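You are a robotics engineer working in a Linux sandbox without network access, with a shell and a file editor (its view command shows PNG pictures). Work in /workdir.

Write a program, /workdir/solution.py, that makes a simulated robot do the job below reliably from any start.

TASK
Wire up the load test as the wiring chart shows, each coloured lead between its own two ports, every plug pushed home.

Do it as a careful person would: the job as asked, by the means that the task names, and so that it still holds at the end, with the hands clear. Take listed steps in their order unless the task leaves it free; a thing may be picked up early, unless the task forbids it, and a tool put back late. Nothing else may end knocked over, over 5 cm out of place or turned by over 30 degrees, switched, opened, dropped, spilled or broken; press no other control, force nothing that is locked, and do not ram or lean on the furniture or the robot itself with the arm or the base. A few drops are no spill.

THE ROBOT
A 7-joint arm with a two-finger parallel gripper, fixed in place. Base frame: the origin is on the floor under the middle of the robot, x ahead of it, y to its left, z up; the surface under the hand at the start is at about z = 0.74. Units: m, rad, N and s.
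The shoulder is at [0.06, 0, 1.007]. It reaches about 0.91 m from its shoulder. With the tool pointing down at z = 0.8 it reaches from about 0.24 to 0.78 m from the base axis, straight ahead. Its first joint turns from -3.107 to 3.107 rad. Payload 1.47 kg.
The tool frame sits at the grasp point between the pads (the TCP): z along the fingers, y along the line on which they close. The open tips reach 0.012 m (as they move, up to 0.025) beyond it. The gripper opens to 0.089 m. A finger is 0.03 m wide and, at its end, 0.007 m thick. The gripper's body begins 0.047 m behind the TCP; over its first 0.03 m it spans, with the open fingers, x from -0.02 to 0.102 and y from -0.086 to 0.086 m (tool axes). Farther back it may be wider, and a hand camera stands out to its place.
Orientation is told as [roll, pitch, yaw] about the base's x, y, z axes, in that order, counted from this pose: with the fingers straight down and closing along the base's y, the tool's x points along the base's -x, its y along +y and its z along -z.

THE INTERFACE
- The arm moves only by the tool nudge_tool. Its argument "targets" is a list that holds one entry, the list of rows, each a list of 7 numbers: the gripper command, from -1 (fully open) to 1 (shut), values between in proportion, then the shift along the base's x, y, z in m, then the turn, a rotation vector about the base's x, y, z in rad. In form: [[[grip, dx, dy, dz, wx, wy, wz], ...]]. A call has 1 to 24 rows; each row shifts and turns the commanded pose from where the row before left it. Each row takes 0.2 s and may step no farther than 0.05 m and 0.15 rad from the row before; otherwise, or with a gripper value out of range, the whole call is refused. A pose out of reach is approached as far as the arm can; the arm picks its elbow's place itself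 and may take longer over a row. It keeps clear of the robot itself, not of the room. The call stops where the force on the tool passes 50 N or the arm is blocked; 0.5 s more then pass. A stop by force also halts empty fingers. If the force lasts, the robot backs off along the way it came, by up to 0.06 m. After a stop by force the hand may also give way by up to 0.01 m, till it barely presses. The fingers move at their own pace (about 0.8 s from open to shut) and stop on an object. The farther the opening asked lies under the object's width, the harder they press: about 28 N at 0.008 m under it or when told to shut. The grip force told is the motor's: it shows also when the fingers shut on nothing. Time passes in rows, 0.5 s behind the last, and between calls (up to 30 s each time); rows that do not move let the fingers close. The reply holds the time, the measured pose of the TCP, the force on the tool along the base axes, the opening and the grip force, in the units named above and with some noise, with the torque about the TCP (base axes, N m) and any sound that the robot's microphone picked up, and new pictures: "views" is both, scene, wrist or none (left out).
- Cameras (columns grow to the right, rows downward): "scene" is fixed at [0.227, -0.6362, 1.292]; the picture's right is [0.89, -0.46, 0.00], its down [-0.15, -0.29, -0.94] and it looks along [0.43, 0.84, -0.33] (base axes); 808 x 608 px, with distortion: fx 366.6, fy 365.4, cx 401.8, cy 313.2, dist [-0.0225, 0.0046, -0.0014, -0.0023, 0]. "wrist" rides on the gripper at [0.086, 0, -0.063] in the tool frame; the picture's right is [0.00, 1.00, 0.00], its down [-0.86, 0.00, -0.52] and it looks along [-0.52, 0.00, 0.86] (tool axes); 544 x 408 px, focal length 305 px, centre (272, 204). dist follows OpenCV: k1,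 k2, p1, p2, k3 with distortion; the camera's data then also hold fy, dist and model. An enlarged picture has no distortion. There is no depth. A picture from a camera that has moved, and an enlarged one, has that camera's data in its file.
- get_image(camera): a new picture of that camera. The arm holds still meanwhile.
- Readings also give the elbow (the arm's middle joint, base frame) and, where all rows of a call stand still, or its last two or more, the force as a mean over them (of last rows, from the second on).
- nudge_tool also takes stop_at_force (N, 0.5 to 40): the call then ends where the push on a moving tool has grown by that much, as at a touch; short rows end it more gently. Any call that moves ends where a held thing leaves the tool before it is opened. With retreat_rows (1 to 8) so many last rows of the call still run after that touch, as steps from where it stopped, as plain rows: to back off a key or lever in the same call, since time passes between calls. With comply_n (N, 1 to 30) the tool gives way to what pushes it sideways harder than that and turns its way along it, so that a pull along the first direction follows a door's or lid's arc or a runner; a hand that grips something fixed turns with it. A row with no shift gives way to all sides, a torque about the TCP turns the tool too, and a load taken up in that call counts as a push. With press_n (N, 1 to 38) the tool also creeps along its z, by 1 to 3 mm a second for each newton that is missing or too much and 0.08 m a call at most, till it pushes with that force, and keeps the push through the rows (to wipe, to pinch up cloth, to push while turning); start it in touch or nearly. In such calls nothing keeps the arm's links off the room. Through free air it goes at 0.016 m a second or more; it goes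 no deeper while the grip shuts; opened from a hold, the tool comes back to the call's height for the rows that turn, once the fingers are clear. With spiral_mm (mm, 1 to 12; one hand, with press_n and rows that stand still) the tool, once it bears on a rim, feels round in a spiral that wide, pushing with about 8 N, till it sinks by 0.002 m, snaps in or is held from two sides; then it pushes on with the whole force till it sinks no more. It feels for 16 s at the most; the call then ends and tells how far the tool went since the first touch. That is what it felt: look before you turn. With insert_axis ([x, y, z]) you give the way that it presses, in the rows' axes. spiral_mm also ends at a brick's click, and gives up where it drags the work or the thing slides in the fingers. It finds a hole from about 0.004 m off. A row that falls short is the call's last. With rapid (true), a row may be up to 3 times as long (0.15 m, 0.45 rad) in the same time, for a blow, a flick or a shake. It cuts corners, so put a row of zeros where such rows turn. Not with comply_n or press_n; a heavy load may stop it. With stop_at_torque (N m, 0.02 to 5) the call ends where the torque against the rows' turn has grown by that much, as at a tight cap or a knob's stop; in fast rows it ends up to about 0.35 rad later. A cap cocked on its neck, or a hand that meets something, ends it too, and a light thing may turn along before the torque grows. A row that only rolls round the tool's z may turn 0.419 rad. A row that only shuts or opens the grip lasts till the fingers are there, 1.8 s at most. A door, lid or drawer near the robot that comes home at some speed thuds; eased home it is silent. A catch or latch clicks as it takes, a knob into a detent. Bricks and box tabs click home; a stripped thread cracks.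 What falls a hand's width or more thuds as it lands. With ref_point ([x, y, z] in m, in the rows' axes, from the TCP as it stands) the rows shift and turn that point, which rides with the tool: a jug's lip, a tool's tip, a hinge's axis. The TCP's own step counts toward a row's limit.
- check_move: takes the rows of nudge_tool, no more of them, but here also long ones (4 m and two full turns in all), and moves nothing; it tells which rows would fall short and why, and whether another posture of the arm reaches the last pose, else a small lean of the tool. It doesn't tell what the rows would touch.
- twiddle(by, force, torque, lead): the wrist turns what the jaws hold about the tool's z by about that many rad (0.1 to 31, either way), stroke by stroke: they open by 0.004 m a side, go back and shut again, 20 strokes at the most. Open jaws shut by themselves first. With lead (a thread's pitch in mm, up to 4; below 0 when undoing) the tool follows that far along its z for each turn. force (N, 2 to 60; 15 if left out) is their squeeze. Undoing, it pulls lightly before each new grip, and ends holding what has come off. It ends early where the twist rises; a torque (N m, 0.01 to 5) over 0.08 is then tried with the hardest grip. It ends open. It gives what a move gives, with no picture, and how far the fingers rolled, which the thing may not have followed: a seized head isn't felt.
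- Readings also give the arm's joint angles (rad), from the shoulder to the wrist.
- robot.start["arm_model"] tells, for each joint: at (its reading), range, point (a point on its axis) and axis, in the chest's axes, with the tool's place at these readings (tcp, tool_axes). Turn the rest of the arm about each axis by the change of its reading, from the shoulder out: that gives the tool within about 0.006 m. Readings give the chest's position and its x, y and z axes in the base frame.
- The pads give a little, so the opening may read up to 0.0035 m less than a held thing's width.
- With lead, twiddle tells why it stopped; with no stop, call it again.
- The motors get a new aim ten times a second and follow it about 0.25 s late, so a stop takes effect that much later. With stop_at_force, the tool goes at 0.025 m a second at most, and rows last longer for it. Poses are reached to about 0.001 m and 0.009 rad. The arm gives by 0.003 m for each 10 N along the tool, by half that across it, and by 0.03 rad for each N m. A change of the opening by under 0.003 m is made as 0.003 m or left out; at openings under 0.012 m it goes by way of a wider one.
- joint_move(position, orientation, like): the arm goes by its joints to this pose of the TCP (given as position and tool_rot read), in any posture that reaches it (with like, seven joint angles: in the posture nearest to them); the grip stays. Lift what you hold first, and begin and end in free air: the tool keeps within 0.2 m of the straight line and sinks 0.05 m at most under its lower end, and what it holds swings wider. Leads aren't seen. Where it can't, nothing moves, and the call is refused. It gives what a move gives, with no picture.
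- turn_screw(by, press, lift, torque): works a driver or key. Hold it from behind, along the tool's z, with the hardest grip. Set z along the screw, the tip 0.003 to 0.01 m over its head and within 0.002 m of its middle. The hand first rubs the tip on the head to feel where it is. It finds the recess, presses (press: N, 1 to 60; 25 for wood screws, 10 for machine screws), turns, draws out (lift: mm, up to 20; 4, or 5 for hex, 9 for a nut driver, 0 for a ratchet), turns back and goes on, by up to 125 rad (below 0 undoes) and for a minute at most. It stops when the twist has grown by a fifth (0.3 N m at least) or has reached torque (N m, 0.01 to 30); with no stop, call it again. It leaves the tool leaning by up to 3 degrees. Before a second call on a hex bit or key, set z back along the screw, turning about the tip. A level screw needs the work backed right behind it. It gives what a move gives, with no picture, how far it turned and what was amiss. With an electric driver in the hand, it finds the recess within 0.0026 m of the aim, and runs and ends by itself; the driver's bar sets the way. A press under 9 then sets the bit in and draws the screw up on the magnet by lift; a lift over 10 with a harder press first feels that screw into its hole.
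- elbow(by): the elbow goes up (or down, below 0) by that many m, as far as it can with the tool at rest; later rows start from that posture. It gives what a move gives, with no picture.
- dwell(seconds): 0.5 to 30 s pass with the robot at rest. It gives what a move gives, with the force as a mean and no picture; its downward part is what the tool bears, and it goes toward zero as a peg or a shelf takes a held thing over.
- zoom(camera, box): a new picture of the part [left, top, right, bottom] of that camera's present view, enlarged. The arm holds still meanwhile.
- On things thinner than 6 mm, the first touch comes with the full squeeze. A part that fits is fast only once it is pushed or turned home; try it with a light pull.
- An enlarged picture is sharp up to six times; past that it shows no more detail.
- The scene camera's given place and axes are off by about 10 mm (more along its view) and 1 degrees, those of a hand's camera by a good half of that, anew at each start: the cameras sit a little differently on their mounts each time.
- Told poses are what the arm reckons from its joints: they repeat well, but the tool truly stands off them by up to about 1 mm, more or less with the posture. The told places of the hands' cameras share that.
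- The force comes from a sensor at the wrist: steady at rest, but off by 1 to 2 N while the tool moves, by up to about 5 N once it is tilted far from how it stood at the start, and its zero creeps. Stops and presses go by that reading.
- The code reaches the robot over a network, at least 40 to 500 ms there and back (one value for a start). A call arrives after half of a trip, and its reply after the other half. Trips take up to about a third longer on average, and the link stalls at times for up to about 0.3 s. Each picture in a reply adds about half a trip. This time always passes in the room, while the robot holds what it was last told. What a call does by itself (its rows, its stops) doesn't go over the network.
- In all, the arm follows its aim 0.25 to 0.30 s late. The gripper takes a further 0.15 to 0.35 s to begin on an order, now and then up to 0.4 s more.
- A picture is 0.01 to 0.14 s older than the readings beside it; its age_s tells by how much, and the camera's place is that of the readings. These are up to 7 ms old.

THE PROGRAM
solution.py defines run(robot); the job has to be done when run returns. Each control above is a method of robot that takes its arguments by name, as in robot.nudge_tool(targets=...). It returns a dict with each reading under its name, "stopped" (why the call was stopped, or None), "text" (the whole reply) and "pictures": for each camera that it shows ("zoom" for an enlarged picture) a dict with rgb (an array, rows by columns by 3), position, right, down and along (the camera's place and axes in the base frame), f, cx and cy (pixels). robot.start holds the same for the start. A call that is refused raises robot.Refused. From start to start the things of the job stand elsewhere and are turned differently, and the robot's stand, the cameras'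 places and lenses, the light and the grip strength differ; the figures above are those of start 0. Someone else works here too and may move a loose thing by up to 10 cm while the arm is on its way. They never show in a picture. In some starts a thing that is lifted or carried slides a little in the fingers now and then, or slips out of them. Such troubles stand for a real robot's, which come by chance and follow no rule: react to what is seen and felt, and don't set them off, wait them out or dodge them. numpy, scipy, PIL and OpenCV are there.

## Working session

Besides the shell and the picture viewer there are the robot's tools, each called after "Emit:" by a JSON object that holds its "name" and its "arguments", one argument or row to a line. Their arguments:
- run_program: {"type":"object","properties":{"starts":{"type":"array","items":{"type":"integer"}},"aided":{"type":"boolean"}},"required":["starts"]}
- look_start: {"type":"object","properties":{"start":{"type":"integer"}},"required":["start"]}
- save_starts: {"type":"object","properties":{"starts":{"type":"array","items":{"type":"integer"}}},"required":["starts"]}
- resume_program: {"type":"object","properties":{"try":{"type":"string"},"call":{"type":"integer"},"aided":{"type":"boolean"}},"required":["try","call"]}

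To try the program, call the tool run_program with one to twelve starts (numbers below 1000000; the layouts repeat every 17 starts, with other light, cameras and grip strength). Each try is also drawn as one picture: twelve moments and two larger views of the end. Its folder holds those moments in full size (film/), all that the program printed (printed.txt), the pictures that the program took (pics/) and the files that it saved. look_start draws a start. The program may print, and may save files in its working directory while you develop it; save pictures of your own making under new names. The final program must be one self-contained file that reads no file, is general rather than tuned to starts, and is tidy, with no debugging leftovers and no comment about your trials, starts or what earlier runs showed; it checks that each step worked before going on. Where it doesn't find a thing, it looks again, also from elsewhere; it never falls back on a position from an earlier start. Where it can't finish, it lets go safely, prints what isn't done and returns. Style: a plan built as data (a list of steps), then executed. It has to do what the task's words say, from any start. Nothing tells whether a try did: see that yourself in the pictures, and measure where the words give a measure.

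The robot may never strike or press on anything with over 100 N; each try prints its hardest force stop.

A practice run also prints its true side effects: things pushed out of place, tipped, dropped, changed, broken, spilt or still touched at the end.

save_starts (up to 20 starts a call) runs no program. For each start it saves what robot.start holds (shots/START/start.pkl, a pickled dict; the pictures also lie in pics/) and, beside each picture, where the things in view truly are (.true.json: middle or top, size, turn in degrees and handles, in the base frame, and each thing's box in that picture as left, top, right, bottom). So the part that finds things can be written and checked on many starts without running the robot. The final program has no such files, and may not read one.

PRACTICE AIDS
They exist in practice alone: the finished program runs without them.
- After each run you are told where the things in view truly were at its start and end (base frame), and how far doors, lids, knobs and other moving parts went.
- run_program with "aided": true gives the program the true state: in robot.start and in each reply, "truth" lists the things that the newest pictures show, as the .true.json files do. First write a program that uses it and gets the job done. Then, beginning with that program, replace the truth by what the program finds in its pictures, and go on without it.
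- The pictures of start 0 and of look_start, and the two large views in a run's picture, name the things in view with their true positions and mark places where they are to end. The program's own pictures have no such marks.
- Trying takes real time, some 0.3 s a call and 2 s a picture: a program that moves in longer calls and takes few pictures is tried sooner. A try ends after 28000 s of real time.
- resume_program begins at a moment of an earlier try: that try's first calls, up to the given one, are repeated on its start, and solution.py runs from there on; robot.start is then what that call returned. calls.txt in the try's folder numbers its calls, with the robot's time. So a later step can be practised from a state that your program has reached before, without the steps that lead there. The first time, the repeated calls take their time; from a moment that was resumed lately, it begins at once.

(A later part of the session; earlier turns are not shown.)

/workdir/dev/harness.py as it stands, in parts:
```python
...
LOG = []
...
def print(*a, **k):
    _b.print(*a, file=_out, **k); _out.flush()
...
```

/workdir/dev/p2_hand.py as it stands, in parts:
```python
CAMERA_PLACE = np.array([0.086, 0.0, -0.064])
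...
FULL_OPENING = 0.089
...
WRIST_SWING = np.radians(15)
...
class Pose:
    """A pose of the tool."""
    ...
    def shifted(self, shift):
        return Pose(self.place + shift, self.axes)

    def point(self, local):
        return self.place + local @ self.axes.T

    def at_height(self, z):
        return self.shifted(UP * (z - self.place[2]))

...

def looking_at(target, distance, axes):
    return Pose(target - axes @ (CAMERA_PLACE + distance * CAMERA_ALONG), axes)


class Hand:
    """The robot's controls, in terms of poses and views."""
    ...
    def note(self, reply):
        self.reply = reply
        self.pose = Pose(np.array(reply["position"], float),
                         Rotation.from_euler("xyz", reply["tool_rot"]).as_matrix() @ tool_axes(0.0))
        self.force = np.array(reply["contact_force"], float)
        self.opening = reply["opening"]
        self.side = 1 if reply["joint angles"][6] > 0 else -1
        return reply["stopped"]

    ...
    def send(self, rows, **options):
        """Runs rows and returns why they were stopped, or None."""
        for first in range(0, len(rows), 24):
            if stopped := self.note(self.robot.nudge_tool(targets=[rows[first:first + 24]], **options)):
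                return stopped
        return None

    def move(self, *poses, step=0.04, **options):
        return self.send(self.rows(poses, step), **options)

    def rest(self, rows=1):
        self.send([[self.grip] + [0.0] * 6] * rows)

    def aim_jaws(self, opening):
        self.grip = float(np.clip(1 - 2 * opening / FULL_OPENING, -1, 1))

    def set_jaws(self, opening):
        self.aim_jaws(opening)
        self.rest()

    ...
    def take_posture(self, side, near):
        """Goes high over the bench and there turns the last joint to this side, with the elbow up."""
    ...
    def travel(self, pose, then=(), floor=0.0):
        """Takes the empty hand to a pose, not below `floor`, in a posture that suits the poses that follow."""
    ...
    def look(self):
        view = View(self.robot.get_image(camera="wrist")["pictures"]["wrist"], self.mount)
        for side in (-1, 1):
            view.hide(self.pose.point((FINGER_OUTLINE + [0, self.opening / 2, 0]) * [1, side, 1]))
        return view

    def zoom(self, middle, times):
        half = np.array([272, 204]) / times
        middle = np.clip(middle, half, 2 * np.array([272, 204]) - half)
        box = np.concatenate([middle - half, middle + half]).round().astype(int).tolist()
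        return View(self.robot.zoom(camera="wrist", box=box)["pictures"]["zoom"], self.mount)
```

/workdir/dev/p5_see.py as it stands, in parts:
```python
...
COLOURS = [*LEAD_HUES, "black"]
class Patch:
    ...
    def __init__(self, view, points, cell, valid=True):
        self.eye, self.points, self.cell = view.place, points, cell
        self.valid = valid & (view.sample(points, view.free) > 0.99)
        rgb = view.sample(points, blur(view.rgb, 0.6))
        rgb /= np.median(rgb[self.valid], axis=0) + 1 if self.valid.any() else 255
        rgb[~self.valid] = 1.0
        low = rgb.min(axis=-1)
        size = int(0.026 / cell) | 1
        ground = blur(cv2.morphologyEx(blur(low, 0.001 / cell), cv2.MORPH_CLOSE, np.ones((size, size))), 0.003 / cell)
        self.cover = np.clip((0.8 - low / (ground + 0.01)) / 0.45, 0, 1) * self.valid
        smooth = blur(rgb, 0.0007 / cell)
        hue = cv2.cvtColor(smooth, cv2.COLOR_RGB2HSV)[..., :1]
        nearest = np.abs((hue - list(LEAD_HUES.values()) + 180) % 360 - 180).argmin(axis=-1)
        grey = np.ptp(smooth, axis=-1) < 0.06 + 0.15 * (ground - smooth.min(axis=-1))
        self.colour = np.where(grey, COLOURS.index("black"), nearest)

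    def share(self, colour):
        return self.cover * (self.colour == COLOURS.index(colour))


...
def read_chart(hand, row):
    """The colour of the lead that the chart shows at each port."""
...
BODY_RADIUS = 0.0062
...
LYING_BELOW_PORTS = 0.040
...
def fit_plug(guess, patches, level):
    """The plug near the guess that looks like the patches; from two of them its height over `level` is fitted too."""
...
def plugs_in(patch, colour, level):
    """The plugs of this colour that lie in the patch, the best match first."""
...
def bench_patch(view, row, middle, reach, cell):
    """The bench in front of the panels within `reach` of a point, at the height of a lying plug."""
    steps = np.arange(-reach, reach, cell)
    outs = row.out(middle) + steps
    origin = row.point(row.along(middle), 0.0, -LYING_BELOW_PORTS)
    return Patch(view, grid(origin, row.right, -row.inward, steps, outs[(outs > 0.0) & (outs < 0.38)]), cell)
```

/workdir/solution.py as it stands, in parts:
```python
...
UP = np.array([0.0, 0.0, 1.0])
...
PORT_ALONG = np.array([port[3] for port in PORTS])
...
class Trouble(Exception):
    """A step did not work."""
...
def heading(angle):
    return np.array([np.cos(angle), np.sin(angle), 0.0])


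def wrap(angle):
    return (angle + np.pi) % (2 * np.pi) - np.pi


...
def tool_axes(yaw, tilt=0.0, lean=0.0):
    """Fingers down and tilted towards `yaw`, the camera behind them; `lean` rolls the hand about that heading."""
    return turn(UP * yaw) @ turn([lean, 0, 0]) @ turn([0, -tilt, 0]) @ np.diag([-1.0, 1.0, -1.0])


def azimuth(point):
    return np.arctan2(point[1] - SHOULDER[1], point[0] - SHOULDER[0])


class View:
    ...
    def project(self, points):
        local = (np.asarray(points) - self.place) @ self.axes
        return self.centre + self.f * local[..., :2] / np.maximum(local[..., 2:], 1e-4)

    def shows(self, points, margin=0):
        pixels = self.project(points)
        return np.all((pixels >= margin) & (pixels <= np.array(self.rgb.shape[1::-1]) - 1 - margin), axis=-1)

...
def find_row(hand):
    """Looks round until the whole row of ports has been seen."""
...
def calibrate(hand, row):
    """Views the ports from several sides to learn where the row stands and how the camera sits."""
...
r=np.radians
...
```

View /workdir/v/a.png

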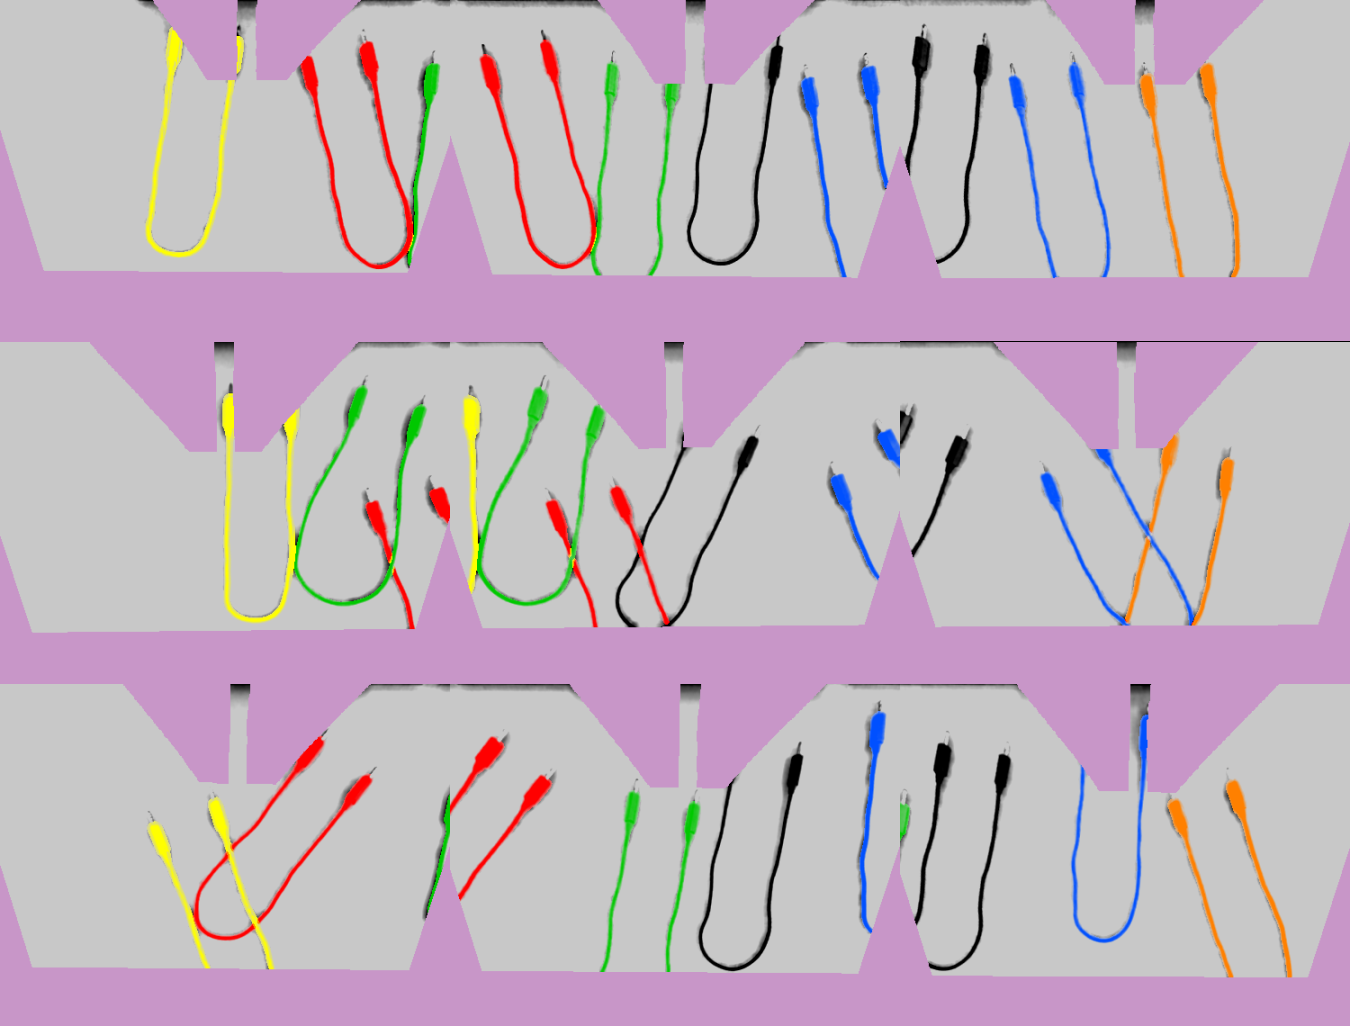

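```bash
cd /workdir; sed -n '44,100p' runs/007_start16/out.txt | grep -v '^>>' | cut -c1-150 | sed 's/q7=.*ez=[0-9.]*//' 
```

```text
   [41] get_image  
   [42] zoom [210, 291, 346, 393] 
   [43] t=61.9 nudge [10.   0.4  0. ]  -> [0.5614, 0.4109, 0.8073] [-0.005, -0.143, 0.002] F[-0.4, -0.3, -0.7] o0.0124 g27.5  
   [44] t=63.2 nudge [1.5 0.  0. ]  -> [0.5627, 0.4111, 0.8072] [-0.005, -0.143, 0.002] F[-0.6, 0.0, -0.8] o0.0124 g28.1   mean forc
   [45] t=64.4 nudge [1.5 0.  0. ]  -> [0.5637, 0.4106, 0.8073] [-0.005, -0.143, 0.002] F[-0.2, -0.3, -0.7] o0.0124 g27.9   mean fo
   [46] t=65.7 nudge [1.5 0.  0. ]  -> [0.5658, 0.4102, 0.807] [-0.005, -0.141, 0.0] F[-0.7, -0.4, -1.0] o0.0124 g28.2   mean force:
   [47] t=67.0 nudge [1.5 0.  0. ]  -> [0.567, 0.4101, 0.8069] [0.0, -0.141, -0.002] F[-1.0, -1.4, -2.6] o0.0124 g27.6   mean force:
   [48] zoom [187, 272, 369, 408] 
   [49] t=68.5 nudge [1.5 0.  0. ]  -> [0.5677, 0.4103, 0.8069] [0.0, -0.14, -0.004] F[-3.1, -2.4, -2.1] o0.0124 g28.4   mean force:
   [50] t=69.7 nudge [1.5 0.  0. ]  -> [0.5687, 0.4102, 0.8068] [-0.002, -0.14, -0.004] F[-4.6, -3.4, -1.9] o0.0124 g28.5   mean for
   [51] t=71.0 nudge [1.5 0.  0. ]  -> [0.5694, 0.4105, 0.8068] [-0.002, -0.14, -0.004] F[-5.4, -3.7, -1.5] o0.0124 g27.9   mean force
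   [52] t=72.3 nudge [1.5 0.  0. ]  -> [0.5712, 0.4102, 0.8069] [0.0, -0.14, -0.004] F[-4.6, -3.3, -1.9] o0.0124 g27.7   mean force
   [53] t=73.5 nudge [1.5 0.  0. ]  -> [0.5735, 0.4101, 0.8069] [0.0, -0.138, -0.003] F[-5.0, -3.2, -2.3] o0.0124 g28.1   mean force
   [54] t=74.8 nudge [1.5 0.  0. ]  -> [0.5744, 0.4102, 0.8068] [-0.002, -0.138, -0.003] F[-5.5, -3.7, -1.8] o0.0124 g28.1   mean fo
   [55] t=76.1 nudge [1.5 0.  0. ]  -> [0.5749, 0.4101, 0.8068] [-0.002, -0.136, -0.004] F[-7.3, -3.7, -1.2] o0.0124 g28.0   mean f
   [56] t=77.4 nudge [1.5 0.  0. ]  -> [0.5754, 0.4103, 0.8071] [-0.004, -0.135, -0.004] F[-9.1, -4.9, 0.2] o0.0124 g28.2   mean for
   [57] t=78.6 nudge [1.5 0.  0. ]  -> [0.5758, 0.4104, 0.8071] [-0.004, -0.135, -0.004] F[-10.5, -5.6, 0.6] o0.0124 g28.3   mean fo
   [58] t=79.9 nudge [1.5 0.  0. ]  -> [0.5766, 0.4105, 0.8069] [-0.003, -0.133, -0.004] F[-12.4, -5.9, 1.3] o0.0124 g27.7   mean f
   [59] t=81.2 nudge [1.5 0.  0. ]  -> [0.5783, 0.4106, 0.807] [-0.003, -0.133, -0.004] F[-12.5, -6.2, 0.9] o0.0124 g28.2   mean fo
   [60] t=82.4 nudge [1.5 0.  0. ]  -> [0.58, 0.4103, 0.8069] [-0.003, -0.133, -0.004] F[-12.7, -6.6, 0.9] o0.0124 g28.1   mean forc
   [61] t=83.7 nudge [1.5 0.  0. ]  -> [0.5809, 0.4105, 0.807] [-0.005, -0.133, -0.004] F[-14.1, -7.2, 1.3] o0.0124 g28.0   mean for
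   [62] t=85.0 nudge [1.5 0.  0. ]  -> [0.581, 0.4105, 0.807] [-0.005, -0.133, -0.002] F[-16.0, -7.7, 2.3] o0.0124 g27.8   mean forc
   [63] get_image  
   [64] zoom [187, 244, 369, 380] 
   [65] t=86.3 nudge [-2. -0.  0.]  -> [0.5809, 0.4104, 0.807] [-0.003, -0.133, -0.002] F[-12.9, -6.2, 1.1] o0.0124 g28.5  
   [66] t=88.4 nudge [0. 0. 0.]  -> [0.581, 0.4105, 0.8072] [-0.003, -0.133, -0.002] F[-0.6, -0.3, -0.6] o0.0244 g0.1   mean force:
   [67] t=89.8 nudge [-30.  -0.  40.]  -> [0.5562, 0.4105, 0.8475] [0.0, -0.145, -0.003] F[-0.5, -0.2, -0.7] o0.0244 g0.1  
   [68] get_image  
   [69] zoom [186, 206, 368, 342] 
   [70] t=92.6 nudge [-150.6 -145.1   91.8]  -> [0.4055, 0.2655, 0.9386] [0.0, 0.0, 0.004] F[-0.3, 0.3, -0.1] o0.0244 g0.0  
   [71] get_image  
PLUG {'name': 'red plug', 'centre': [0.474, 0.244, 0.746], 'size': [0.012, 0.012, 0.059], 'yaw': -101.0, 'tilt': 90, 'foot_top_z': [0.739, 0.754]} (0.
   [72] t=94.8 nudge [  57.2  -19.3 -151.8]  -> [0.4632, 0.2462, 0.7876] [-0.002, -0.138, -0.195] F[-0.3, 0.0, -0.6] o0.0244 g0.1  
   [73] get_image  
   [74] t=97.2 nudge [ -0.5  -0.  -23.8] {'stop_at_force': 3} -> [0.4625, 0.2469, 0.7669] [-0.002, -0.138, -0.194] F[-0.7, -0.4, 0.3] o0.0244 g0.1 q7=
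```

```bash
cd /workdir; python - <<'E'
s=open('dev/p5_see.py').read()
s=s.replace('''        grey = np.ptp(smooth, axis=-1) < 0.06 + 0.15 * (ground - smooth.min(axis=-1))
''','''        least = np.minimum(0.15 * (ground - smooth.min(axis=-1)), 0.2 * smooth.max(axis=-1))
        grey = np.ptp(smooth, axis=-1) < 0.05 + least
''')
open('dev/p5_see.py','w').write(s)
s=open('dev/p2_hand.py').read()
s=s.replace('''        self.force = np.array(reply["contact_force"], float)
''','''        self.force = np.array(reply.get("mean force", reply["contact_force"]), float)
        self.heard = str(reply.get("heard", ""))
''')
s=s.replace('''def looking_at(''','''def within_reach(pose):
    while pose.slack < 0.02:
        pose = pose.shifted(-0.01 * heading(azimuth(pose.place)))
    return pose


def looking_at(''')
open('dev/p2_hand.py','w').write(s)
E
cat > dev/p6_job.py <<'E'
FINGERTIP = np.array([0.0, 0.0, 0.025])
GRIP_BEHIND_FRONT = 0.021
PICK_OPENING = 0.024
HOVER = 0.055
CARRY = 0.035
INSTRUMENT_TOP = 0.89
HAND_CORNERS = np.array([[x, side * y, z] for side in (-1, 1) for x, y, z in (
    (-0.022, 0.088, -0.045), (0.104, 0.088, -0.045), (-0.03, 0.088, -0.10), (0.12, 0.04, -0.064),
    (-0.016, 0.04, -0.02), (0.016, 0.04, -0.02), (-0.015, 0.02, 0.025), (0.015, 0.02, 0.025))])
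SEATED_DEPTH = 0.0175


@dataclass
class Hold:
    """A plug in the jaws: its pin's tip in the tool frame and the tool's tilt at which the pin is level."""
    tip: np.ndarray
    tilt: float

    def pose(self, tip, yaw, lean=0.0):
        axes = tool_axes(yaw, self.tilt, lean)
        return Pose(tip - axes @ self.tip, axes)


def hold_of(plug, pose):
    tip, axis = (plug.tip - pose.place) @ pose.axes, plug.axis @ pose.axes
    return Hold(tip * [1, 0, 1], np.arctan2(axis[2], -axis[0]))


class Bench:
    """The work at the bench."""

    def __init__(self, hand, row):
        self.hand, self.row = hand, row
        self.level = row.origin[2] - LYING_BELOW_PORTS
        self.loose = []

    def port(self, index):
        return self.row.point(PORT_ALONG[index])

    def clear_of_panels(self, pose):
        corners = pose.point(HAND_CORNERS)
        return bool(np.all((self.row.out(corners) > 0.004) | (corners[:, 2] > INSTRUMENT_TOP)))

    def overview(self, along, out=0.25):
        """Looks down on a part of the bench and renews what is known of the loose plugs there."""
        hand, row = self.hand, self.row
        eye = row.point(along, out, 0.28)
        twist = hand.side * max(hand.side * wrap(row.yaw - azimuth(eye)), -WRIST_SWING / 2)
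        axes = tool_axes(azimuth(eye) + twist, np.radians(-8))
        hand.aim_jaws(FULL_OPENING)
        hand.travel(within_reach(Pose(eye - axes @ CAMERA_PLACE, axes)), floor=0.9)
        view = hand.look()
        patch = bench_patch(view, row, row.point(row.along(view.place), 0.15), 0.24, 0.001)
        seen = [plug for colour in COLOURS for plug in plugs_in(patch, colour, self.level)]
        unseen = [plug for plug in self.loose if not patch.shows(plug.middle, 0.035)]
        self.loose = seen + [plug for plug in unseen
                             if all(np.linalg.norm(plug.middle - other.middle) > 0.012 for other in seen)]
        return patch

    def survey(self, out=0.25):
        for along in (0.03, 0.23, 0.43, 0.63)[::-self.hand.side]:
            self.overview(along, out)

    def find(self, colour, port, last):
        """A loose plug of this colour for the port: of two, the one on the port's side."""
        def choice():
            plugs = sorted((plug for plug in self.loose if plug.colour == colour), key=lambda plug: plug.misfit)[:2]
            plugs.sort(key=lambda plug: self.row.along(plug.middle))
            return plugs and plugs[-1 if last else 0]

        self.overview(self.row.along(choice().middle if choice() else self.port(port)))
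        for out in (0.25, 0.33):
            if not choice():
                self.survey(out)
        if not choice():
            raise Trouble("no loose plug of this colour is in sight")
        return choice()

    def grasp_for(self, plug, port):
        """The most upright grasp within reach that also suits the port, if there is one."""
        options = []
        for tilt, lean, swing in itertools.product(np.radians([8, 12, 16, 20, 26, 34]), np.radians([0, 5, -5, 10, -10]),
                                                   np.radians([0, 10, -10, 18, -18])):
            axes = tool_axes(plug.yaw + swing, max(tilt + np.arcsin(plug.axis[2]), 0.0), lean)
            middle = plug.front - GRIP_BEHIND_FRONT * plug.axis
            lowest = 0.015 * abs(axes[2, 0]) + (PICK_OPENING / 2 + 0.005) * abs(axes[2, 1])
            rise = max(self.level - middle[2], -0.004) - BODY_RADIUS + lowest
            pose = Pose(middle + rise * (axes[:, 2] / axes[2, 2] if lean else UP) - axes @ FINGERTIP, axes)
            if pose.slack > 0.012 and self.clear_of_panels(pose):
                unsuited = self.lean_for(hold_of(plug, pose), port) is None
                options.append((unsuited + tilt + 2 * abs(lean) + 2 * abs(swing), pose))
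        if not options:
            raise Trouble("the plug lies where the hand cannot take it")
        return min(options, key=lambda option: option[0])[1]

    def lean_for(self, hold, port):
        for lean in np.radians([0, 8, -8, 16, -16, 24, -24]):
            if hold.pose(self.port(port) + 0.035 * self.row.inward, self.row.yaw, lean).slack > 0.015:
                return lean
        return None

    def close_patch(self, plug, reach=0.07):
        return bench_patch(self.hand.look(), self.row, plug.middle, reach, 0.0005)

    def measure(self, plug, port):
        """Views the plug from two places, the second of them over its grasp."""
        hand = self.hand
        hand.aim_jaws(PICK_OPENING)
        for _ in range(4):
            grasp = self.grasp_for(plug, port)
            hover = grasp.shifted(UP * HOVER)
            asides = [within_reach(hover.shifted(UP * 0.02 + way * 0.06 * heading(plug.yaw + np.pi / 2))) for way in (1, -1)]
            aside = max(asides, key=lambda pose: min(self.row.out(pose.place), 0.08) + min(pose.slack, 0.05))
            hand.travel(aside, then=[grasp, Pose(self.port(port), tool_axes(self.row.yaw))], floor=0.85)
            first = self.close_patch(plug, 0.12)
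            found = plugs_in(first, plug.colour, self.level)
            if not found:
                break
            plug = min(found, key=lambda other: np.linalg.norm(other.middle - plug.middle))
            hover = self.grasp_for(plug, port).shifted(UP * HOVER)
            if np.linalg.norm(hover.place - grasp.place - UP * HOVER) > 0.02 or (hover.axes * grasp.axes).sum() < 2.9:
                continue
            hand.move(hover)
            second = self.close_patch(plug)
            fitted = fit_plug(plug, [first, second], self.level)
            dev('measure', self, plug, fitted, first, second)
            if fitted.misfit < 0.25 and -0.003 < fitted.middle[2] - self.level < 0.02:
                return fitted
        raise Trouble("the plug is not where it was seen")

    def pick(self, plug, port):
        hand = self.hand
        plug = self.measure(plug, port)
        grasp = self.grasp_for(plug, port)
        hand.move(grasp.shifted(UP * 0.03), grasp.shifted(UP * 0.016), step=0.02)
        hand.move(grasp.shifted(UP * 0.008), step=0.004)
        if hand.move(grasp.shifted(-UP * 0.002), step=0.002, stop_at_force=3):
            hand.move(hand.pose.shifted(UP * 0.0005))
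        hand.set_jaws(0.0)
        hand.rest()
        dev('grasped', self, plug, grasp)
        self.loose = [other for other in self.loose if np.linalg.norm(other.middle - plug.middle) > 0.012]
        self.check_grip()
        return hold_of(plug, hand.pose)

    def check_grip(self):
        if not 0.0095 < self.hand.opening < 0.0140:
            raise Trouble("the plug is not in the jaws")

    def let_go(self):
        hand = self.hand
        hand.set_jaws(PICK_OPENING)
        hand.move(hand.pose.shifted(UP * 0.025 - 0.01 * self.row.inward),
                  hand.pose.shifted(-0.04 * self.row.inward).at_height(0.87), step=0.02)

    def insert(self, hold, port):
        hand, row = self.hand, self.row
        lean = self.lean_for(hold, port)
        if lean is None:
            raise Trouble("the port is out of reach with this grip")

        def at(out, up=0.0):
            return hold.pose(row.point(PORT_ALONG[port], out, up), row.yaw, lean)

        lifted = hand.pose.at_height(at(0, CARRY).place[2])
        hand.move(lifted, step=0.025)
        hand.move(at(0.10, CARRY), step=0.03)
        dev('carried', self, hold)
        self.check_grip()
        hand.move(at(0.03, 0.02), at(0.008, 0.0005), step=0.02)
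        hand.move(at(0.005, 0.0005))
        hand.rest(2)
        dev('before', self, hold, port)
        self.check_grip()
        zero, aim, snapped = hand.force, hand.pose.place, False
        for _ in range(30):
            force = hand.force - zero
            push = -force @ row.inward
            depth = -row.out(hand.pose.point(hold.tip))
            dev('push', self, hold, port, force, aim)
            if snapped or push > (42 if depth > 0.005 else 16):
                break
            shift = row.inward * (0.0035 if depth > 0.005 else 0.0025) + (force + push * row.inward) * 0.0002
            aim = aim + shift
            stopped = hand.send([[hand.grip, *shift, 0, 0, 0]] + [[hand.grip] + [0.0] * 6] * 2)
            snapped = "snap" in hand.heard
            if stopped:
                aim = hand.pose.place
                break
        hand.send([[hand.grip, *((hand.pose.place - aim) * 0.45), 0, 0, 0]] * 2)
        dev('pushed', self, hold, port, snapped)
        if not snapped:
            raise Trouble("the plug did not go home")

    def plug_in(self, colour, port, last):
        try:
            self.insert(self.pick(self.find(colour, port, last), port), port)
        finally:
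            self.let_go()


def make_plan(bench, chart):
    """One step for each port, those whose plugs lie nearest in front of them first."""
    steps = []
    for colour in COLOURS:
        ports = [port for port, shown in enumerate(chart) if shown == colour]
        alongs = sorted(bench.row.along(plug.middle) for plug in bench.loose if plug.colour == colour)
        alongs = alongs if len(alongs) == 2 else PORT_ALONG[ports]
        steps += [(abs(along - PORT_ALONG[port]), colour, port, port == ports[1]) for port, along in zip(ports, alongs)]
    return [step[1:] for step in sorted(steps)]


def run(robot):
    hand = Hand(robot)
    hand.take_posture(hand.side, hand.pose.place)
    row = calibrate(hand, find_row(hand))
    bench = Bench(hand, row)
    dev('row', bench)
    chart = read_chart(hand, row)
    bench.survey()
    plan = make_plan(bench, chart)
    print(plan)
    for step in plan:
        print('STEP', step)
        try:
            bench.plug_in(*step)
        except Trouble as trouble:
            print('TROUBLE', step, trouble)
    bench.survey()
E
python - <<'E'
s=open('/workdir/dev/p5_see.py').read()
s=s.replace('''    def share(self, colour):''','''    def shows(self, point, radius):
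        near = np.linalg.norm(self.points - point, axis=-1) < radius
        return bool(near.any() and self.valid[near].all())

    def share(self, colour):''')
open('/workdir/dev/p5_see.py','w').write(s)
E
cat > dev/hooks.py <<'E'


def _truth(hand, colour, near):
    T = [r['truth'] for n, k, r in LOG if 'truth' in r]
    T = [t for t in (T[-1] if T else []) if t['name'] == colour + ' plug']
    return min(T, key=lambda t: np.linalg.norm(np.array(t['centre']) - near), default=None)
EVENTS = []
_last = {}
def dev(tag, bench, *a):
    hand, row = bench.hand, bench.row
    mm = lambda v: np.round(np.asarray(v) * 1000, 1).tolist()
    rc = lambda p: mm([row.along(p), row.out(p), p[2] - bench.level])
    info = {}
    if tag == 'row':
        print('>> row', row.origin.tolist(), row.yaw, 'mount', mm(hand.mount)); info = dict(origin=row.origin, yaw=row.yaw, mount=hand.mount)
    if tag == 'measure':
        plug, fit = a[:2]; _last['colour'] = plug.colour
        t = _truth(hand, plug.colour, fit.middle); s = ''
        if t:
            e = np.array(t['centre']) - fit.front
            s = f"truth along {e@fit.axis*1e3:.1f} lat {np.cross(fit.axis,e)[2]*1e3:.1f} z {t['centre'][2]} tilt {t['tilt']}"
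        print('>> measure', plug.colour, rc(fit.middle), 'yaw %.0f pitch %.1f misfit %.2f %.2f' % (np.degrees(wrap(fit.yaw - row.yaw)), np.degrees(np.arcsin(fit.axis[2])), plug.misfit, fit.misfit), s)
        info = dict(front=fit.front, axis=fit.axis, colour=fit.colour)
    if tag == 'grasped':
        h = hold_of(a[0], hand.pose)
        print('>> grasped dz', mm(hand.pose.place[2] - a[1].place[2]), 'tip', mm(h.tip), 'tilt %.1f' % np.degrees(h.tilt), 'open', hand.opening)
    if tag in ('grasped', 'carried', 'before'):
        h = hold_of(a[0], hand.pose) if tag == 'grasped' else a[0]
        v = hand.look(); hand.zoom(v.project(hand.pose.point(h.tip * [.45, 0, .95])), 3)
        t = _truth(hand, _last['colour'], hand.pose.place)
        if t: print('>> inhand', tag, mm((np.array(t['centre']) - hand.pose.place) @ hand.pose.axes), 'tilt', t['tilt'])
        info = dict(tip=h.tip, tilt=h.tilt, place=hand.pose.place, axes=hand.pose.axes, colour=_last['colour'], port=a[1] if tag == 'before' else None)
    if tag == 'push':
        h, port, f, aim = a; e = hand.pose.point(h.tip) - bench.port(port)
        print('>> push d %.1f r %.1f u %.1f  F %.1f r %.1f u %.1f lead %.1f' % (e @ row.inward * 1e3, e @ row.right * 1e3, e[2] * 1e3, -f @ row.inward, f @ row.right, f[2], (aim - hand.pose.place) @ row.inward * 1e3), hand.heard)
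    if tag == 'pushed':
        print('>> pushed', a[1:], 'F', hand.force.round(1).tolist())
    EVENTS.append((tag, len(LOG), info)); _pickle.dump(EVENTS, open('events.pkl', 'wb'))
E
cat > dev/build.sh <<'E'
cd /workdir/dev; for f in p[0-9]_*.py; do cat $f; echo; echo; done | cat -s > ../solution.py; [ "$1" = final ] || cat harness.py hooks.py >> ../solution.py; python -m py_compile ../solution.py && wc -l ../solution.py
E
bash dev/build.sh
```

```text
859 ../solution.py
```

Emit:
{"name": "run_program", "arguments": {
  "starts": [0,3,9,14,16,5],
  "aided": true
}}

```text
start 0: the program ran to its end; ended at 727 s after 460 calls; force stops 0; side effects: none; picture: runs/008_start0/film.png
truly, at the start (base frame, m): red lead middle [0.355, 0.283, 0.742]; red plug middle [0.398, 0.419, 0.746], turned -31.0 degrees; red plug middle [0.456, 0.383, 0.746], turned -31.0 degrees; yellow lead middle [0.223, 0.435, 0.742]; yellow plug middle [0.313, 0.545, 0.746], turned -53.0 degrees; yellow plug middle [0.354, 0.491, 0.746], turned -53.0 degrees; black lead middle [0.501, 0.144, 0.742]; black plug middle [0.59, 0.255, 0.746], turned -52.0 degrees; black plug middle [0.631, 0.201, 0.746], turned -52.0 degrees; green lead middle [0.404, 0.202, 0.742]; green plug middle [0.488, 0.317, 0.746], turned -50.0 degrees; green plug middle [0.532, 0.264, 0.746], turned -50.0 degrees; orange lead middle [0.688, -0.087, 0.742]; orange plug middle [0.739, 0.047, 0.746], turned -35.0 degrees; orange plug middle [0.795, 0.008, 0.746], turned -35.0 degrees; blue lead middle [0.584, 0.017, 0.742]
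truly, at the end (base frame, m): red lead middle [0.364, 0.415, 0.781]; red plug middle [0.341, 0.567, 0.786], turned -44.0 degrees; red plug middle [0.443, 0.465, 0.786], turned -45.0 degrees; yellow lead middle [0.385, 0.378, 0.76]; yellow plug middle [0.567, 0.34, 0.786], turned -46.0 degrees; black lead middle [0.457, 0.323, 0.761]; black plug middle [0.475, 0.433, 0.786], turned -45.0 degrees; black plug middle [0.597, 0.31, 0.786], turned -45.0 degrees; green lead middle [0.501, 0.293, 0.788]; green plug middle [0.507, 0.401, 0.786], turned -45.0 degrees; green plug middle [0.627, 0.281, 0.786], turned -45.0 degrees; orange lead middle [0.715, -0.022, 0.754]; orange plug middle [0.737, 0.05, 0.746], turned -47.0 degrees; orange plug middle [0.776, 0.133, 0.786], turned -45.0 degrees; blue lead middle [0.653, 0.07, 0.762]; blue plug middle [0.687, 0.222, 0.786], turned -45.0 degrees

start 3: the program ran to its end; ended at 601 s after 428 calls; force stops 1, the hardest at 53 N; side effects: none; picture: runs/008_start3/film.png
truly, at the start (base frame, m): red lead middle [0.211, 0.442, 0.742]; red plug middle [0.274, 0.561, 0.746], turned -35.0 degrees; red plug middle [0.335, 0.524, 0.746], turned -46.0 degrees; yellow lead middle [0.138, 0.499, 0.742]; yellow plug middle [0.164, 0.639, 0.746], turned -21.0 degrees; yellow plug middle [0.225, 0.611, 0.746], turned -25.0 degrees; black lead middle [0.28, 0.282, 0.743]; black plug middle [0.38, 0.382, 0.746], turned -57.0 degrees; black plug middle [0.417, 0.324, 0.746], turned -60.0 degrees; green lead middle [0.263, 0.362, 0.743]; green plug middle [0.337, 0.485, 0.746], turned -44.0 degrees; green plug middle [0.384, 0.436, 0.746], turned -45.0 degrees; orange lead middle [0.596, -0.021, 0.742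]; orange plug middle [0.604, 0.122, 0.746], turned -17.0 degrees; orange plug middle [0.669, 0.102, 0.746], turned -17.0 degrees; blue lead middle [0.401, 0.118, 0.742]
truly, at the end (base frame, m): red lead middle [0.208, 0.487, 0.75]; yellow lead middle [0.229, 0.501, 0.754]; yellow plug middle [0.417, 0.47, 0.746], turned -78.0 degrees; black lead middle [0.301, 0.41, 0.753]; black plug middle [0.456, 0.452, 0.786], turned -45.0 degrees; green lead middle [0.259, 0.476, 0.755]; orange lead middle [0.486, 0.237, 0.762]; orange plug middle [0.516, 0.392, 0.786], turned -45.0 degrees; orange plug middle [0.634, 0.274, 0.786], turned -46.0 degrees; blue lead middle [0.435, 0.221, 0.752]; blue plug middle [0.545, 0.363, 0.786], turned -45.0 degrees; blue plug middle [0.558, 0.188, 0.746], turned -59.0 degrees

start 9: the program ran to its end; ended at 463 s after 380 calls; force stops 0; side effects: none; picture: runs/008_start9/film.png
truly, at the start (base frame, m): red lead middle [0.131, 0.354, 0.743]; red plug middle [0.159, 0.498, 0.746], turned -25.0 degrees; red plug middle [0.221, 0.458, 0.747], turned -22.0 degrees; yellow lead middle [0.05, 0.572, 0.742]; yellow plug middle [0.125, 0.693, 0.746], turned -46.0 degrees; yellow plug middle [0.173, 0.644, 0.746], turned -46.0 degrees; black lead middle [0.221, 0.377, 0.743]; black plug middle [0.337, 0.459, 0.746], turned -68.0 degrees; black plug middle [0.362, 0.396, 0.746], turned -68.0 degrees; green lead middle [0.13, 0.505, 0.743]; green plug middle [0.234, 0.599, 0.746], turned -62.0 degrees; green plug middle [0.265, 0.539, 0.746], turned -63.0 degrees; orange lead middle [0.427, 0.125, 0.743]; orange plug middle [0.531, 0.23, 0.746], turned -58.0 degrees; orange plug middle [0.557, 0.165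, 0.746], turned -52.0 degrees; blue lead middle [0.403, 0.161, 0.744]
truly, at the end (base frame, m): red lead middle [0.147, 0.397, 0.743]; red plug middle [0.164, 0.498, 0.746], turned -39.0 degrees; red plug middle [0.236, 0.53, 0.746], turned -54.0 degrees; yellow lead middle [0.175, 0.565, 0.764]; yellow plug middle [0.164, 0.744, 0.786], turned -45.0 degrees; yellow plug middle [0.355, 0.552, 0.786], turned -46.0 degrees; black lead middle [0.239, 0.49, 0.762]; black plug middle [0.262, 0.644, 0.786], turned -44.0 degrees; black plug middle [0.385, 0.523, 0.786], turned -45.0 degrees; green lead middle [0.133, 0.512, 0.743]; green plug middle [0.235, 0.611, 0.746], turned -57.0 degrees; green plug middle [0.261, 0.558, 0.746], turned -58.0 degrees; orange lead middle [0.443, 0.237, 0.771]; orange plug middle [0.562, 0.196, 0.746], turned -87.0 degrees; orange plug middle [0.564, 0.345, 0.786], turned -45.0 degrees; blue lead middle [0.456, 0.273, 0.766]

start 14: the program ran to its end; ended at 584 s after 438 calls; force stops 0; side effects: none; picture: runs/008_start14/film.png
truly, at the start (base frame, m): red lead middle [0.453, 0.071, 0.742]; red plug middle [0.582, 0.012, 0.746], turned -128.0 degrees; red plug middle [0.54, -0.041, 0.746], turned -128.0 degrees; yellow lead middle [0.37, 0.104, 0.743]; yellow plug middle [0.487, 0.184, 0.746], turned -69.0 degrees; yellow plug middle [0.513, 0.118, 0.747], turned -73.0 degrees; black lead middle [0.432, -0.268, 0.742]; black plug middle [0.574, -0.259, 0.746], turned -100.0 degrees; black plug middle [0.562, -0.326, 0.746], turned -100.0 degrees; green lead middle [0.379, -0.154, 0.742]; green plug middle [0.521, -0.145, 0.746], turned -100.0 degrees; green plug middle [0.509, -0.212,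 0.746], turned -100.0 degrees; orange lead middle [0.393, -0.596, 0.742]; orange plug middle [0.513, -0.52, 0.746], turned -71.0 degrees; orange plug middle [0.534, -0.585, 0.746], turned -71.0 degrees; blue lead middle [0.467, -0.442, 0.742]
truly, at the end (base frame, m): red lead middle [0.487, 0.091, 0.749]; red plug middle [0.642, 0.16, 0.786], turned -90.0 degrees; red plug middle [0.553, -0.05, 0.746], turned -132.0 degrees; yellow lead middle [0.491, 0.144, 0.749]; yellow plug middle [0.641, 0.11, 0.786], turned -90.0 degrees; yellow plug middle [0.582, 0.141, 0.747], turned -77.0 degrees; black lead middle [0.502, -0.14, 0.753]; black plug middle [0.624, -0.034, 0.746], turned -66.0 degrees; black plug middle [0.642, -0.203, 0.786], turned -90.0 degrees; green lead middle [0.511, -0.169, 0.762]; green plug middle [0.641, -0.075, 0.786], turned -90.0 degrees; green plug middle [0.642, -0.245, 0.786], turned -90.0 degrees; orange lead middle [0.504, -0.353, 0.752]; orange plug middle [0.642, -0.287, 0.786], turned -90.0 degrees; orange plug middle [0.627, -0.463, 0.746], turned -115.0 degrees; blue lead middle [0.503, -0.412, 0.751]

start 16: the program ran to its end; ended at 552 s after 415 calls; force stops 0; side effects: none; picture: runs/008_start16/film.png
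truly, at the start (base frame, m): red lead middle [0.343, 0.3, 0.742]; red plug middle [0.484, 0.313, 0.746], turned -99.0 degrees; red plug middle [0.474, 0.246, 0.746], turned -99.0 degrees; yellow lead middle [0.324, 0.427, 0.742]; yellow plug middle [0.464, 0.451, 0.746], turned -94.0 degrees; yellow plug middle [0.46, 0.383, 0.746], turned -94.0 degrees; black lead middle [0.395, 0.032, 0.742]; black plug middle [0.537, 0.032, 0.746], turned -104.0 degrees; black plug middle [0.521, -0.034, 0.746], turned -104.0 degrees; green lead middle [0.348, 0.124, 0.742]; green plug middle [0.489, 0.146, 0.746], turned -95.0 degrees; green plug middle [0.483, 0.078, 0.746], turned -95.0 degrees; orange lead middle [0.325, -0.234, 0.742]; orange plug middle [0.453, -0.171, 0.746], turned -78.0 degrees; orange plug middle [0.468, -0.238, 0.746], turned -78.0 degrees; blue lead middle [0.399, -0.152, 0.743]
truly, at the end (base frame, m): red lead middle [0.459, 0.331, 0.763]; red plug middle [0.593, 0.41, 0.786], turned -90.0 degrees; red plug middle [0.592, 0.265, 0.786], turned -90.0 degrees; yellow lead middle [0.415, 0.404, 0.753]; yellow plug middle [0.591, 0.36, 0.786], turned -90.0 degrees; yellow plug middle [0.461, 0.379, 0.746], turned -74.0 degrees; black lead middle [0.433, 0.036, 0.753]; black plug middle [0.537, 0.032, 0.746], turned -104.0 degrees; black plug middle [0.592, 0.047, 0.786], turned -90.0 degrees; green lead middle [0.453, 0.105, 0.753]; green plug middle [0.592, 0.175, 0.786], turned -90.0 degrees; green plug middle [0.577, 0.003, 0.746], turned -112.0 degrees; orange lead middle [0.41, -0.212, 0.752]; orange plug middle [0.591, -0.205, 0.786], turned -90.0 degrees; orange plug middle [0.469, -0.238, 0.746], turned -57.0 degrees; blue lead middle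 [0.462, -0.169, 0.762]

start 5: the program ran to its end; ended at 610 s after 470 calls; force stops 2, the hardest at 57 N; side effects: none; picture: runs/008_start5/film.png
truly, at the start (base frame, m): red lead middle [0.382, 0.285, 0.743]; red plug middle [0.534, 0.332, 0.746], turned -81.0 degrees; red plug middle [0.504, 0.263, 0.746], turned -86.0 degrees; yellow lead middle [0.307, 0.412, 0.742]; yellow plug middle [0.45, 0.409, 0.746], turned -105.0 degrees; yellow plug middle [0.432, 0.343, 0.746], turned -105.0 degrees; black lead middle [0.405, 0.011, 0.744]; black plug middle [0.542, 0.015, 0.747], turned 98.0 degrees; black plug middle [0.525, -0.048, 0.746], turned 62.0 degrees; green lead middle [0.367, 0.197, 0.742]; green plug middle [0.51, 0.188, 0.746], turned -105.0 degrees; green plug middle [0.489, 0.124, 0.746], turned -108.0 degrees; orange lead middle [0.369, -0.319, 0.742]; orange plug middle [0.509, -0.292, 0.746], turned -93.0 degrees; orange plug middle [0.505, -0.36, 0.746], turned -93.0 degrees; blue lead middle [0.411, -0.106, 0.742]
truly, at the end (base frame, m): red lead middle [0.462, 0.318, 0.761]; red plug middle [0.593, 0.41, 0.786], turned -90.0 degrees; red plug middle [0.591, 0.265, 0.786], turned -90.0 degrees; yellow lead middle [0.474, 0.228, 0.763]; yellow plug middle [0.593, 0.36, 0.786], turned -90.0 degrees; yellow plug middle [0.592, 0.089, 0.786], turned -90.0 degrees; black lead middle [0.451, 0.059, 0.759]; black plug middle [0.575, 0.093, 0.746], turned 99.0 degrees; black plug middle [0.592, 0.047, 0.786], turned 90.0 degrees; green lead middle [0.483, 0.098, 0.766]; green plug middle [0.592, 0.005, 0.786], turned -91.0 degrees; orange lead middle [0.432, -0.13, 0.756]; orange plug middle [0.513,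 -0.281, 0.746], turned 60.0 degrees; orange plug middle [0.592, -0.037, 0.786], turned 90.0 degrees; blue lead middle [0.461, -0.161, 0.762]; blue plug middle [0.592, -0.079, 0.786], turned -90.0 degrees
```

```bash
cd /workdir; for s in 0 3 9 14 16 5; do echo "== $s"; grep -E "^TROUBLE|^real|Traceback" runs/008_start$s/out.txt | cut -c1-110; done; grep -E "^(STEP|>>|TROUBLE)" runs/008_start16/out.txt | cut -c1-150 | head -70
```

```text
== 0
TROUBLE ('orange', 8, False) no loose plug of this colour is in sight
real 954.6333339214325
== 3
TROUBLE ('blue', 11, True) the plug is not in the jaws
TROUBLE ('green', 7, True) the plug is not in the jaws
TROUBLE ('red', 0, False) the plug is not in the jaws
TROUBLE ('black', 3, False) the plug did not go home
TROUBLE ('yellow', 5, True) the plug did not go home
real 792.8846335411072
== 9
TROUBLE ('green', 4, False) the plug is not in the jaws
TROUBLE ('green', 7, True) the plug is not in the jaws
TROUBLE ('red', 2, True) the plug is not in the jaws
TROUBLE ('red', 0, False) the plug is not in the jaws
TROUBLE ('orange', 8, False) the plug is not in the jaws
real 644.1399686336517
== 14
TROUBLE ('black', 3, False) the plug did not go home
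TROUBLE ('orange', 10, True) the plug did not go home
TROUBLE ('blue', 11, True) the plug did not go home
TROUBLE ('red', 2, True) the plug is not in the jaws
TROUBLE ('yellow', 5, True) the plug is not in the jaws
real 733.031904220581
== 16
TROUBLE ('green', 7, True) the plug did not go home
TROUBLE ('orange', 8, False) the plug is not in the jaws
TROUBLE ('black', 3, False) the plug lies where the hand cannot take it
TROUBLE ('yellow', 5, True) no loose plug of this colour is in sight
real 639.6601092815399
== 5
TROUBLE ('orange', 10, True) the plug did not go home
TROUBLE ('black', 3, False) the plug did not go home
real 766.4464361667633
>> row [0.6045180498132032, 0.41052195811187453, 0.7866110352118437] 0.0006296300955064834 mount [-1.4, -3.2, -12.0, 8.0, -11.1, 2.5]
STEP ('blue', 9, False)
>> measure blue [490.3, 88.4, -0.9] yaw 16 pitch -0.5 misfit 0.03 0.04 
>> grasped dz -0.2 tip [-39.0, 0.0, 26.7] tilt 7.8 open 0.0124
>> push d -5.3 r -0.6 u 1.0  F 0.0 r 0.0 u 0.0 lead 0.0 
>> push d -3.1 r -0.1 u 0.9  F -0.0 r 0.1 u -0.1 lead 0.3 
>> push d -0.1 r -0.3 u 0.7  F 0.1 r 0.2 u -0.0 lead -0.2 
>> push d 2.0 r -0.2 u 0.6  F 0.5 r -0.0 u -0.2 lead 0.2 
>> push d 2.6 r 0.0 u -0.2  F 2.9 r 0.8 u -1.0 lead 2.0 
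>> push d 6.0 r 0.4 u -1.3  F 1.8 r 1.3 u -3.4 lead 1.1 
>> push d 10.0 r 0.3 u -1.4  F 2.5 r 1.2 u -2.7 lead 0.6 
>> push d 12.6 r 0.6 u -1.6  F 3.7 r 0.8 u -1.4 lead 1.5 
>> push d 14.7 r 0.4 u -1.5  F 8.3 r -0.8 u 0.6 lead 2.8 
>> push d 18.4 r 0.4 u -1.5  F 8.0 r -0.3 u 0.3 lead 2.6 snap
>> pushed (9, True) F [-2.8, -0.2, -1.4]
STEP ('blue', 11, True)
>> measure blue [555.6, 68.7, -1.1] yaw 17 pitch -0.2 misfit 0.03 0.04 
>> grasped dz -0.2 tip [-39.5, 0.0, 27.3] tilt 8.0 open 0.0124
>> push d -5.7 r 0.4 u 0.3  F 0.0 r 0.0 u 0.0 lead 0.0 
>> push d -2.6 r -0.2 u 0.2  F 0.1 r 0.2 u -0.1 lead -0.6 
>> push d -0.5 r 0.0 u 0.2  F 0.2 r 0.2 u 0.1 lead -0.2 
>> push d 1.5 r 0.1 u 0.2  F 0.0 r 0.2 u 0.0 lead 0.3 
>> push d 2.9 r 0.4 u -0.6  F 2.9 r 0.2 u -0.8 lead 1.3 
>> push d 5.8 r 0.7 u -1.6  F 2.5 r 0.5 u -3.0 lead 0.8 
>> push d 9.2 r 0.5 u -1.8  F 4.4 r 0.4 u -1.6 lead 0.9 
>> push d 12.2 r 0.6 u -1.9  F 4.1 r 0.3 u -1.9 lead 1.4 
>> push d 13.6 r 0.6 u -1.9  F 8.9 r -0.2 u 0.0 lead 3.4 
>> push d 16.9 r 0.6 u -1.9  F 10.7 r -0.8 u 0.8 lead 3.6 
>> push d 18.9 r 0.5 u -1.9  F 13.4 r -1.2 u 2.0 lead 5.1 snap
>> pushed (11, True) F [-4.5, -1.0, -2.7]
STEP ('red', 2, True)
>> measure red [163.1, 133.0, -1.3] yaw -8 pitch -0.0 misfit 0.03 0.04 truth along -13.0 lat -1.0 z 0.746 tilt 90
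>> grasped dz -0.4 tip [-39.2, -0.0, 27.3] tilt 8.1 open 0.0124
>> inhand grasped [-8.5, 0.2, 22.3] tilt 90
>> inhand carried [-8.8, 0.1, 22.2] tilt 90
>> inhand before [-8.6, 0.6, 22.6] tilt 90
>> push d -5.6 r 0.2 u 0.1  F 0.0 r 0.0 u 0.0 lead 0.0 
>> push d -2.9 r -0.1 u -0.2  F 0.3 r 0.1 u 0.1 lead -0.2 
>> push d -0.4 r 0.2 u -0.1  F 0.1 r -0.1 u 0.2 lead -0.2 
>> push d 2.3 r 0.3 u -0.3  F 0.0 r -0.1 u 0.2 lead -0.4 
>> push d 3.9 r 0.4 u -1.2  F 1.3 r 0.4 u -0.7 lead 0.4 
>> push d 6.1 r 0.6 u -1.3  F 2.7 r 1.5 u -1.7 lead 0.7 
>> push d 7.7 r 0.3 u -1.4  F 7.0 r 1.8 u -0.2 lead 2.5 
>> push d 12.1 r 0.6 u -1.4  F 4.4 r 0.9 u -0.8 lead 1.7 
>> push d 13.2 r 0.4 u -1.5  F 9.7 r 1.6 u 1.3 lead 4.0 
>> push d 14.3 r 0.4 u -1.6  F 14.8 r 2.8 u 3.4 lead 6.3 
>> push d 18.2 r 0.6 u -1.3  F 13.4 r 2.3 u 2.4 lead 5.9 snap
>> pushed (2, True) F [-4.2, -1.6, -1.9]
STEP ('green', 4, False)
>> measure green [263.6, 117.7, -1.6] yaw -5 pitch -3.3 misfit 0.07 0.08 truth along -13.5 lat -0.7 z 0.746 tilt 90
>> grasped dz -0.3 tip [-38.5, -0.0, 26.4] tilt 7.9 open 0.0124
>> inhand grasped [-7.4, -0.1, 21.0] tilt 90
>> inhand carried [-7.5, 0.5, 20.8] tilt 93
>> inhand before [-7.6, 0.4, 20.8] tilt 93
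>> push d -5.2 r 0.9 u 1.1  F 0.0 r 0.0 u 0.0 lead 0.0 
>> push d -2.7 r 0.1 u 0.5  F 0.1 r 0.1 u -0.1 lead -0.0 
>> push d -0.2 r 0.5 u 0.5  F 0.2 r 0.1 u 0.0 lead -0.0 
>> push d 2.2 r 0.7 u 0.8  F -0.1 r 0.1 u -0.1 lead 0.1 
>> push d 2.4 r 0.5 u -0.1  F 3.8 r 0.4 u 1.0 lead 2.2 
>> push d 2.4 r 0.2 u -0.5  F 8.3 r 0.7 u 2.6 lead 4.6 
>> push d 6.1 r 0.7 u -3.6  F 3.5 r 0.2 u -4.0 lead 3.3 
>> push d 8.6 r 0.5 u -3.5  F 7.0 r 0.0 u -1.0 lead 4.3 
>> push d 12.4 r 0.6 u -3.4  F 5.6 r 0.0 u -1.2 lead 4.0 
>> push d 13.6 r 0.4 u -3.5  F 11.7 r 1.1 u 1.6 lead 6.2 
>> push d 14.4 r 0.6 u -3.8  F 18.2 r 2.0 u 4.4 lead 8.8 
>> push d 15.4 r 0.6 u -3.6  F 22.3 r 2.3 u 4.6 lead 11.2 
>> push d 18.2 r 0.6 u -3.7  F 22.0 r 1.2 u 3.5 lead 11.7 snap
>> pushed (4, True) F [-2.7, -0.6, -1.8]
STEP ('orange', 10, True)
>> measure orange [580.5, 155.1, -0.4] yaw 14 pitch 0.8 misfit 0.03 0.03 truth along -12.6 lat -1.6 z 0.746 tilt 90
```

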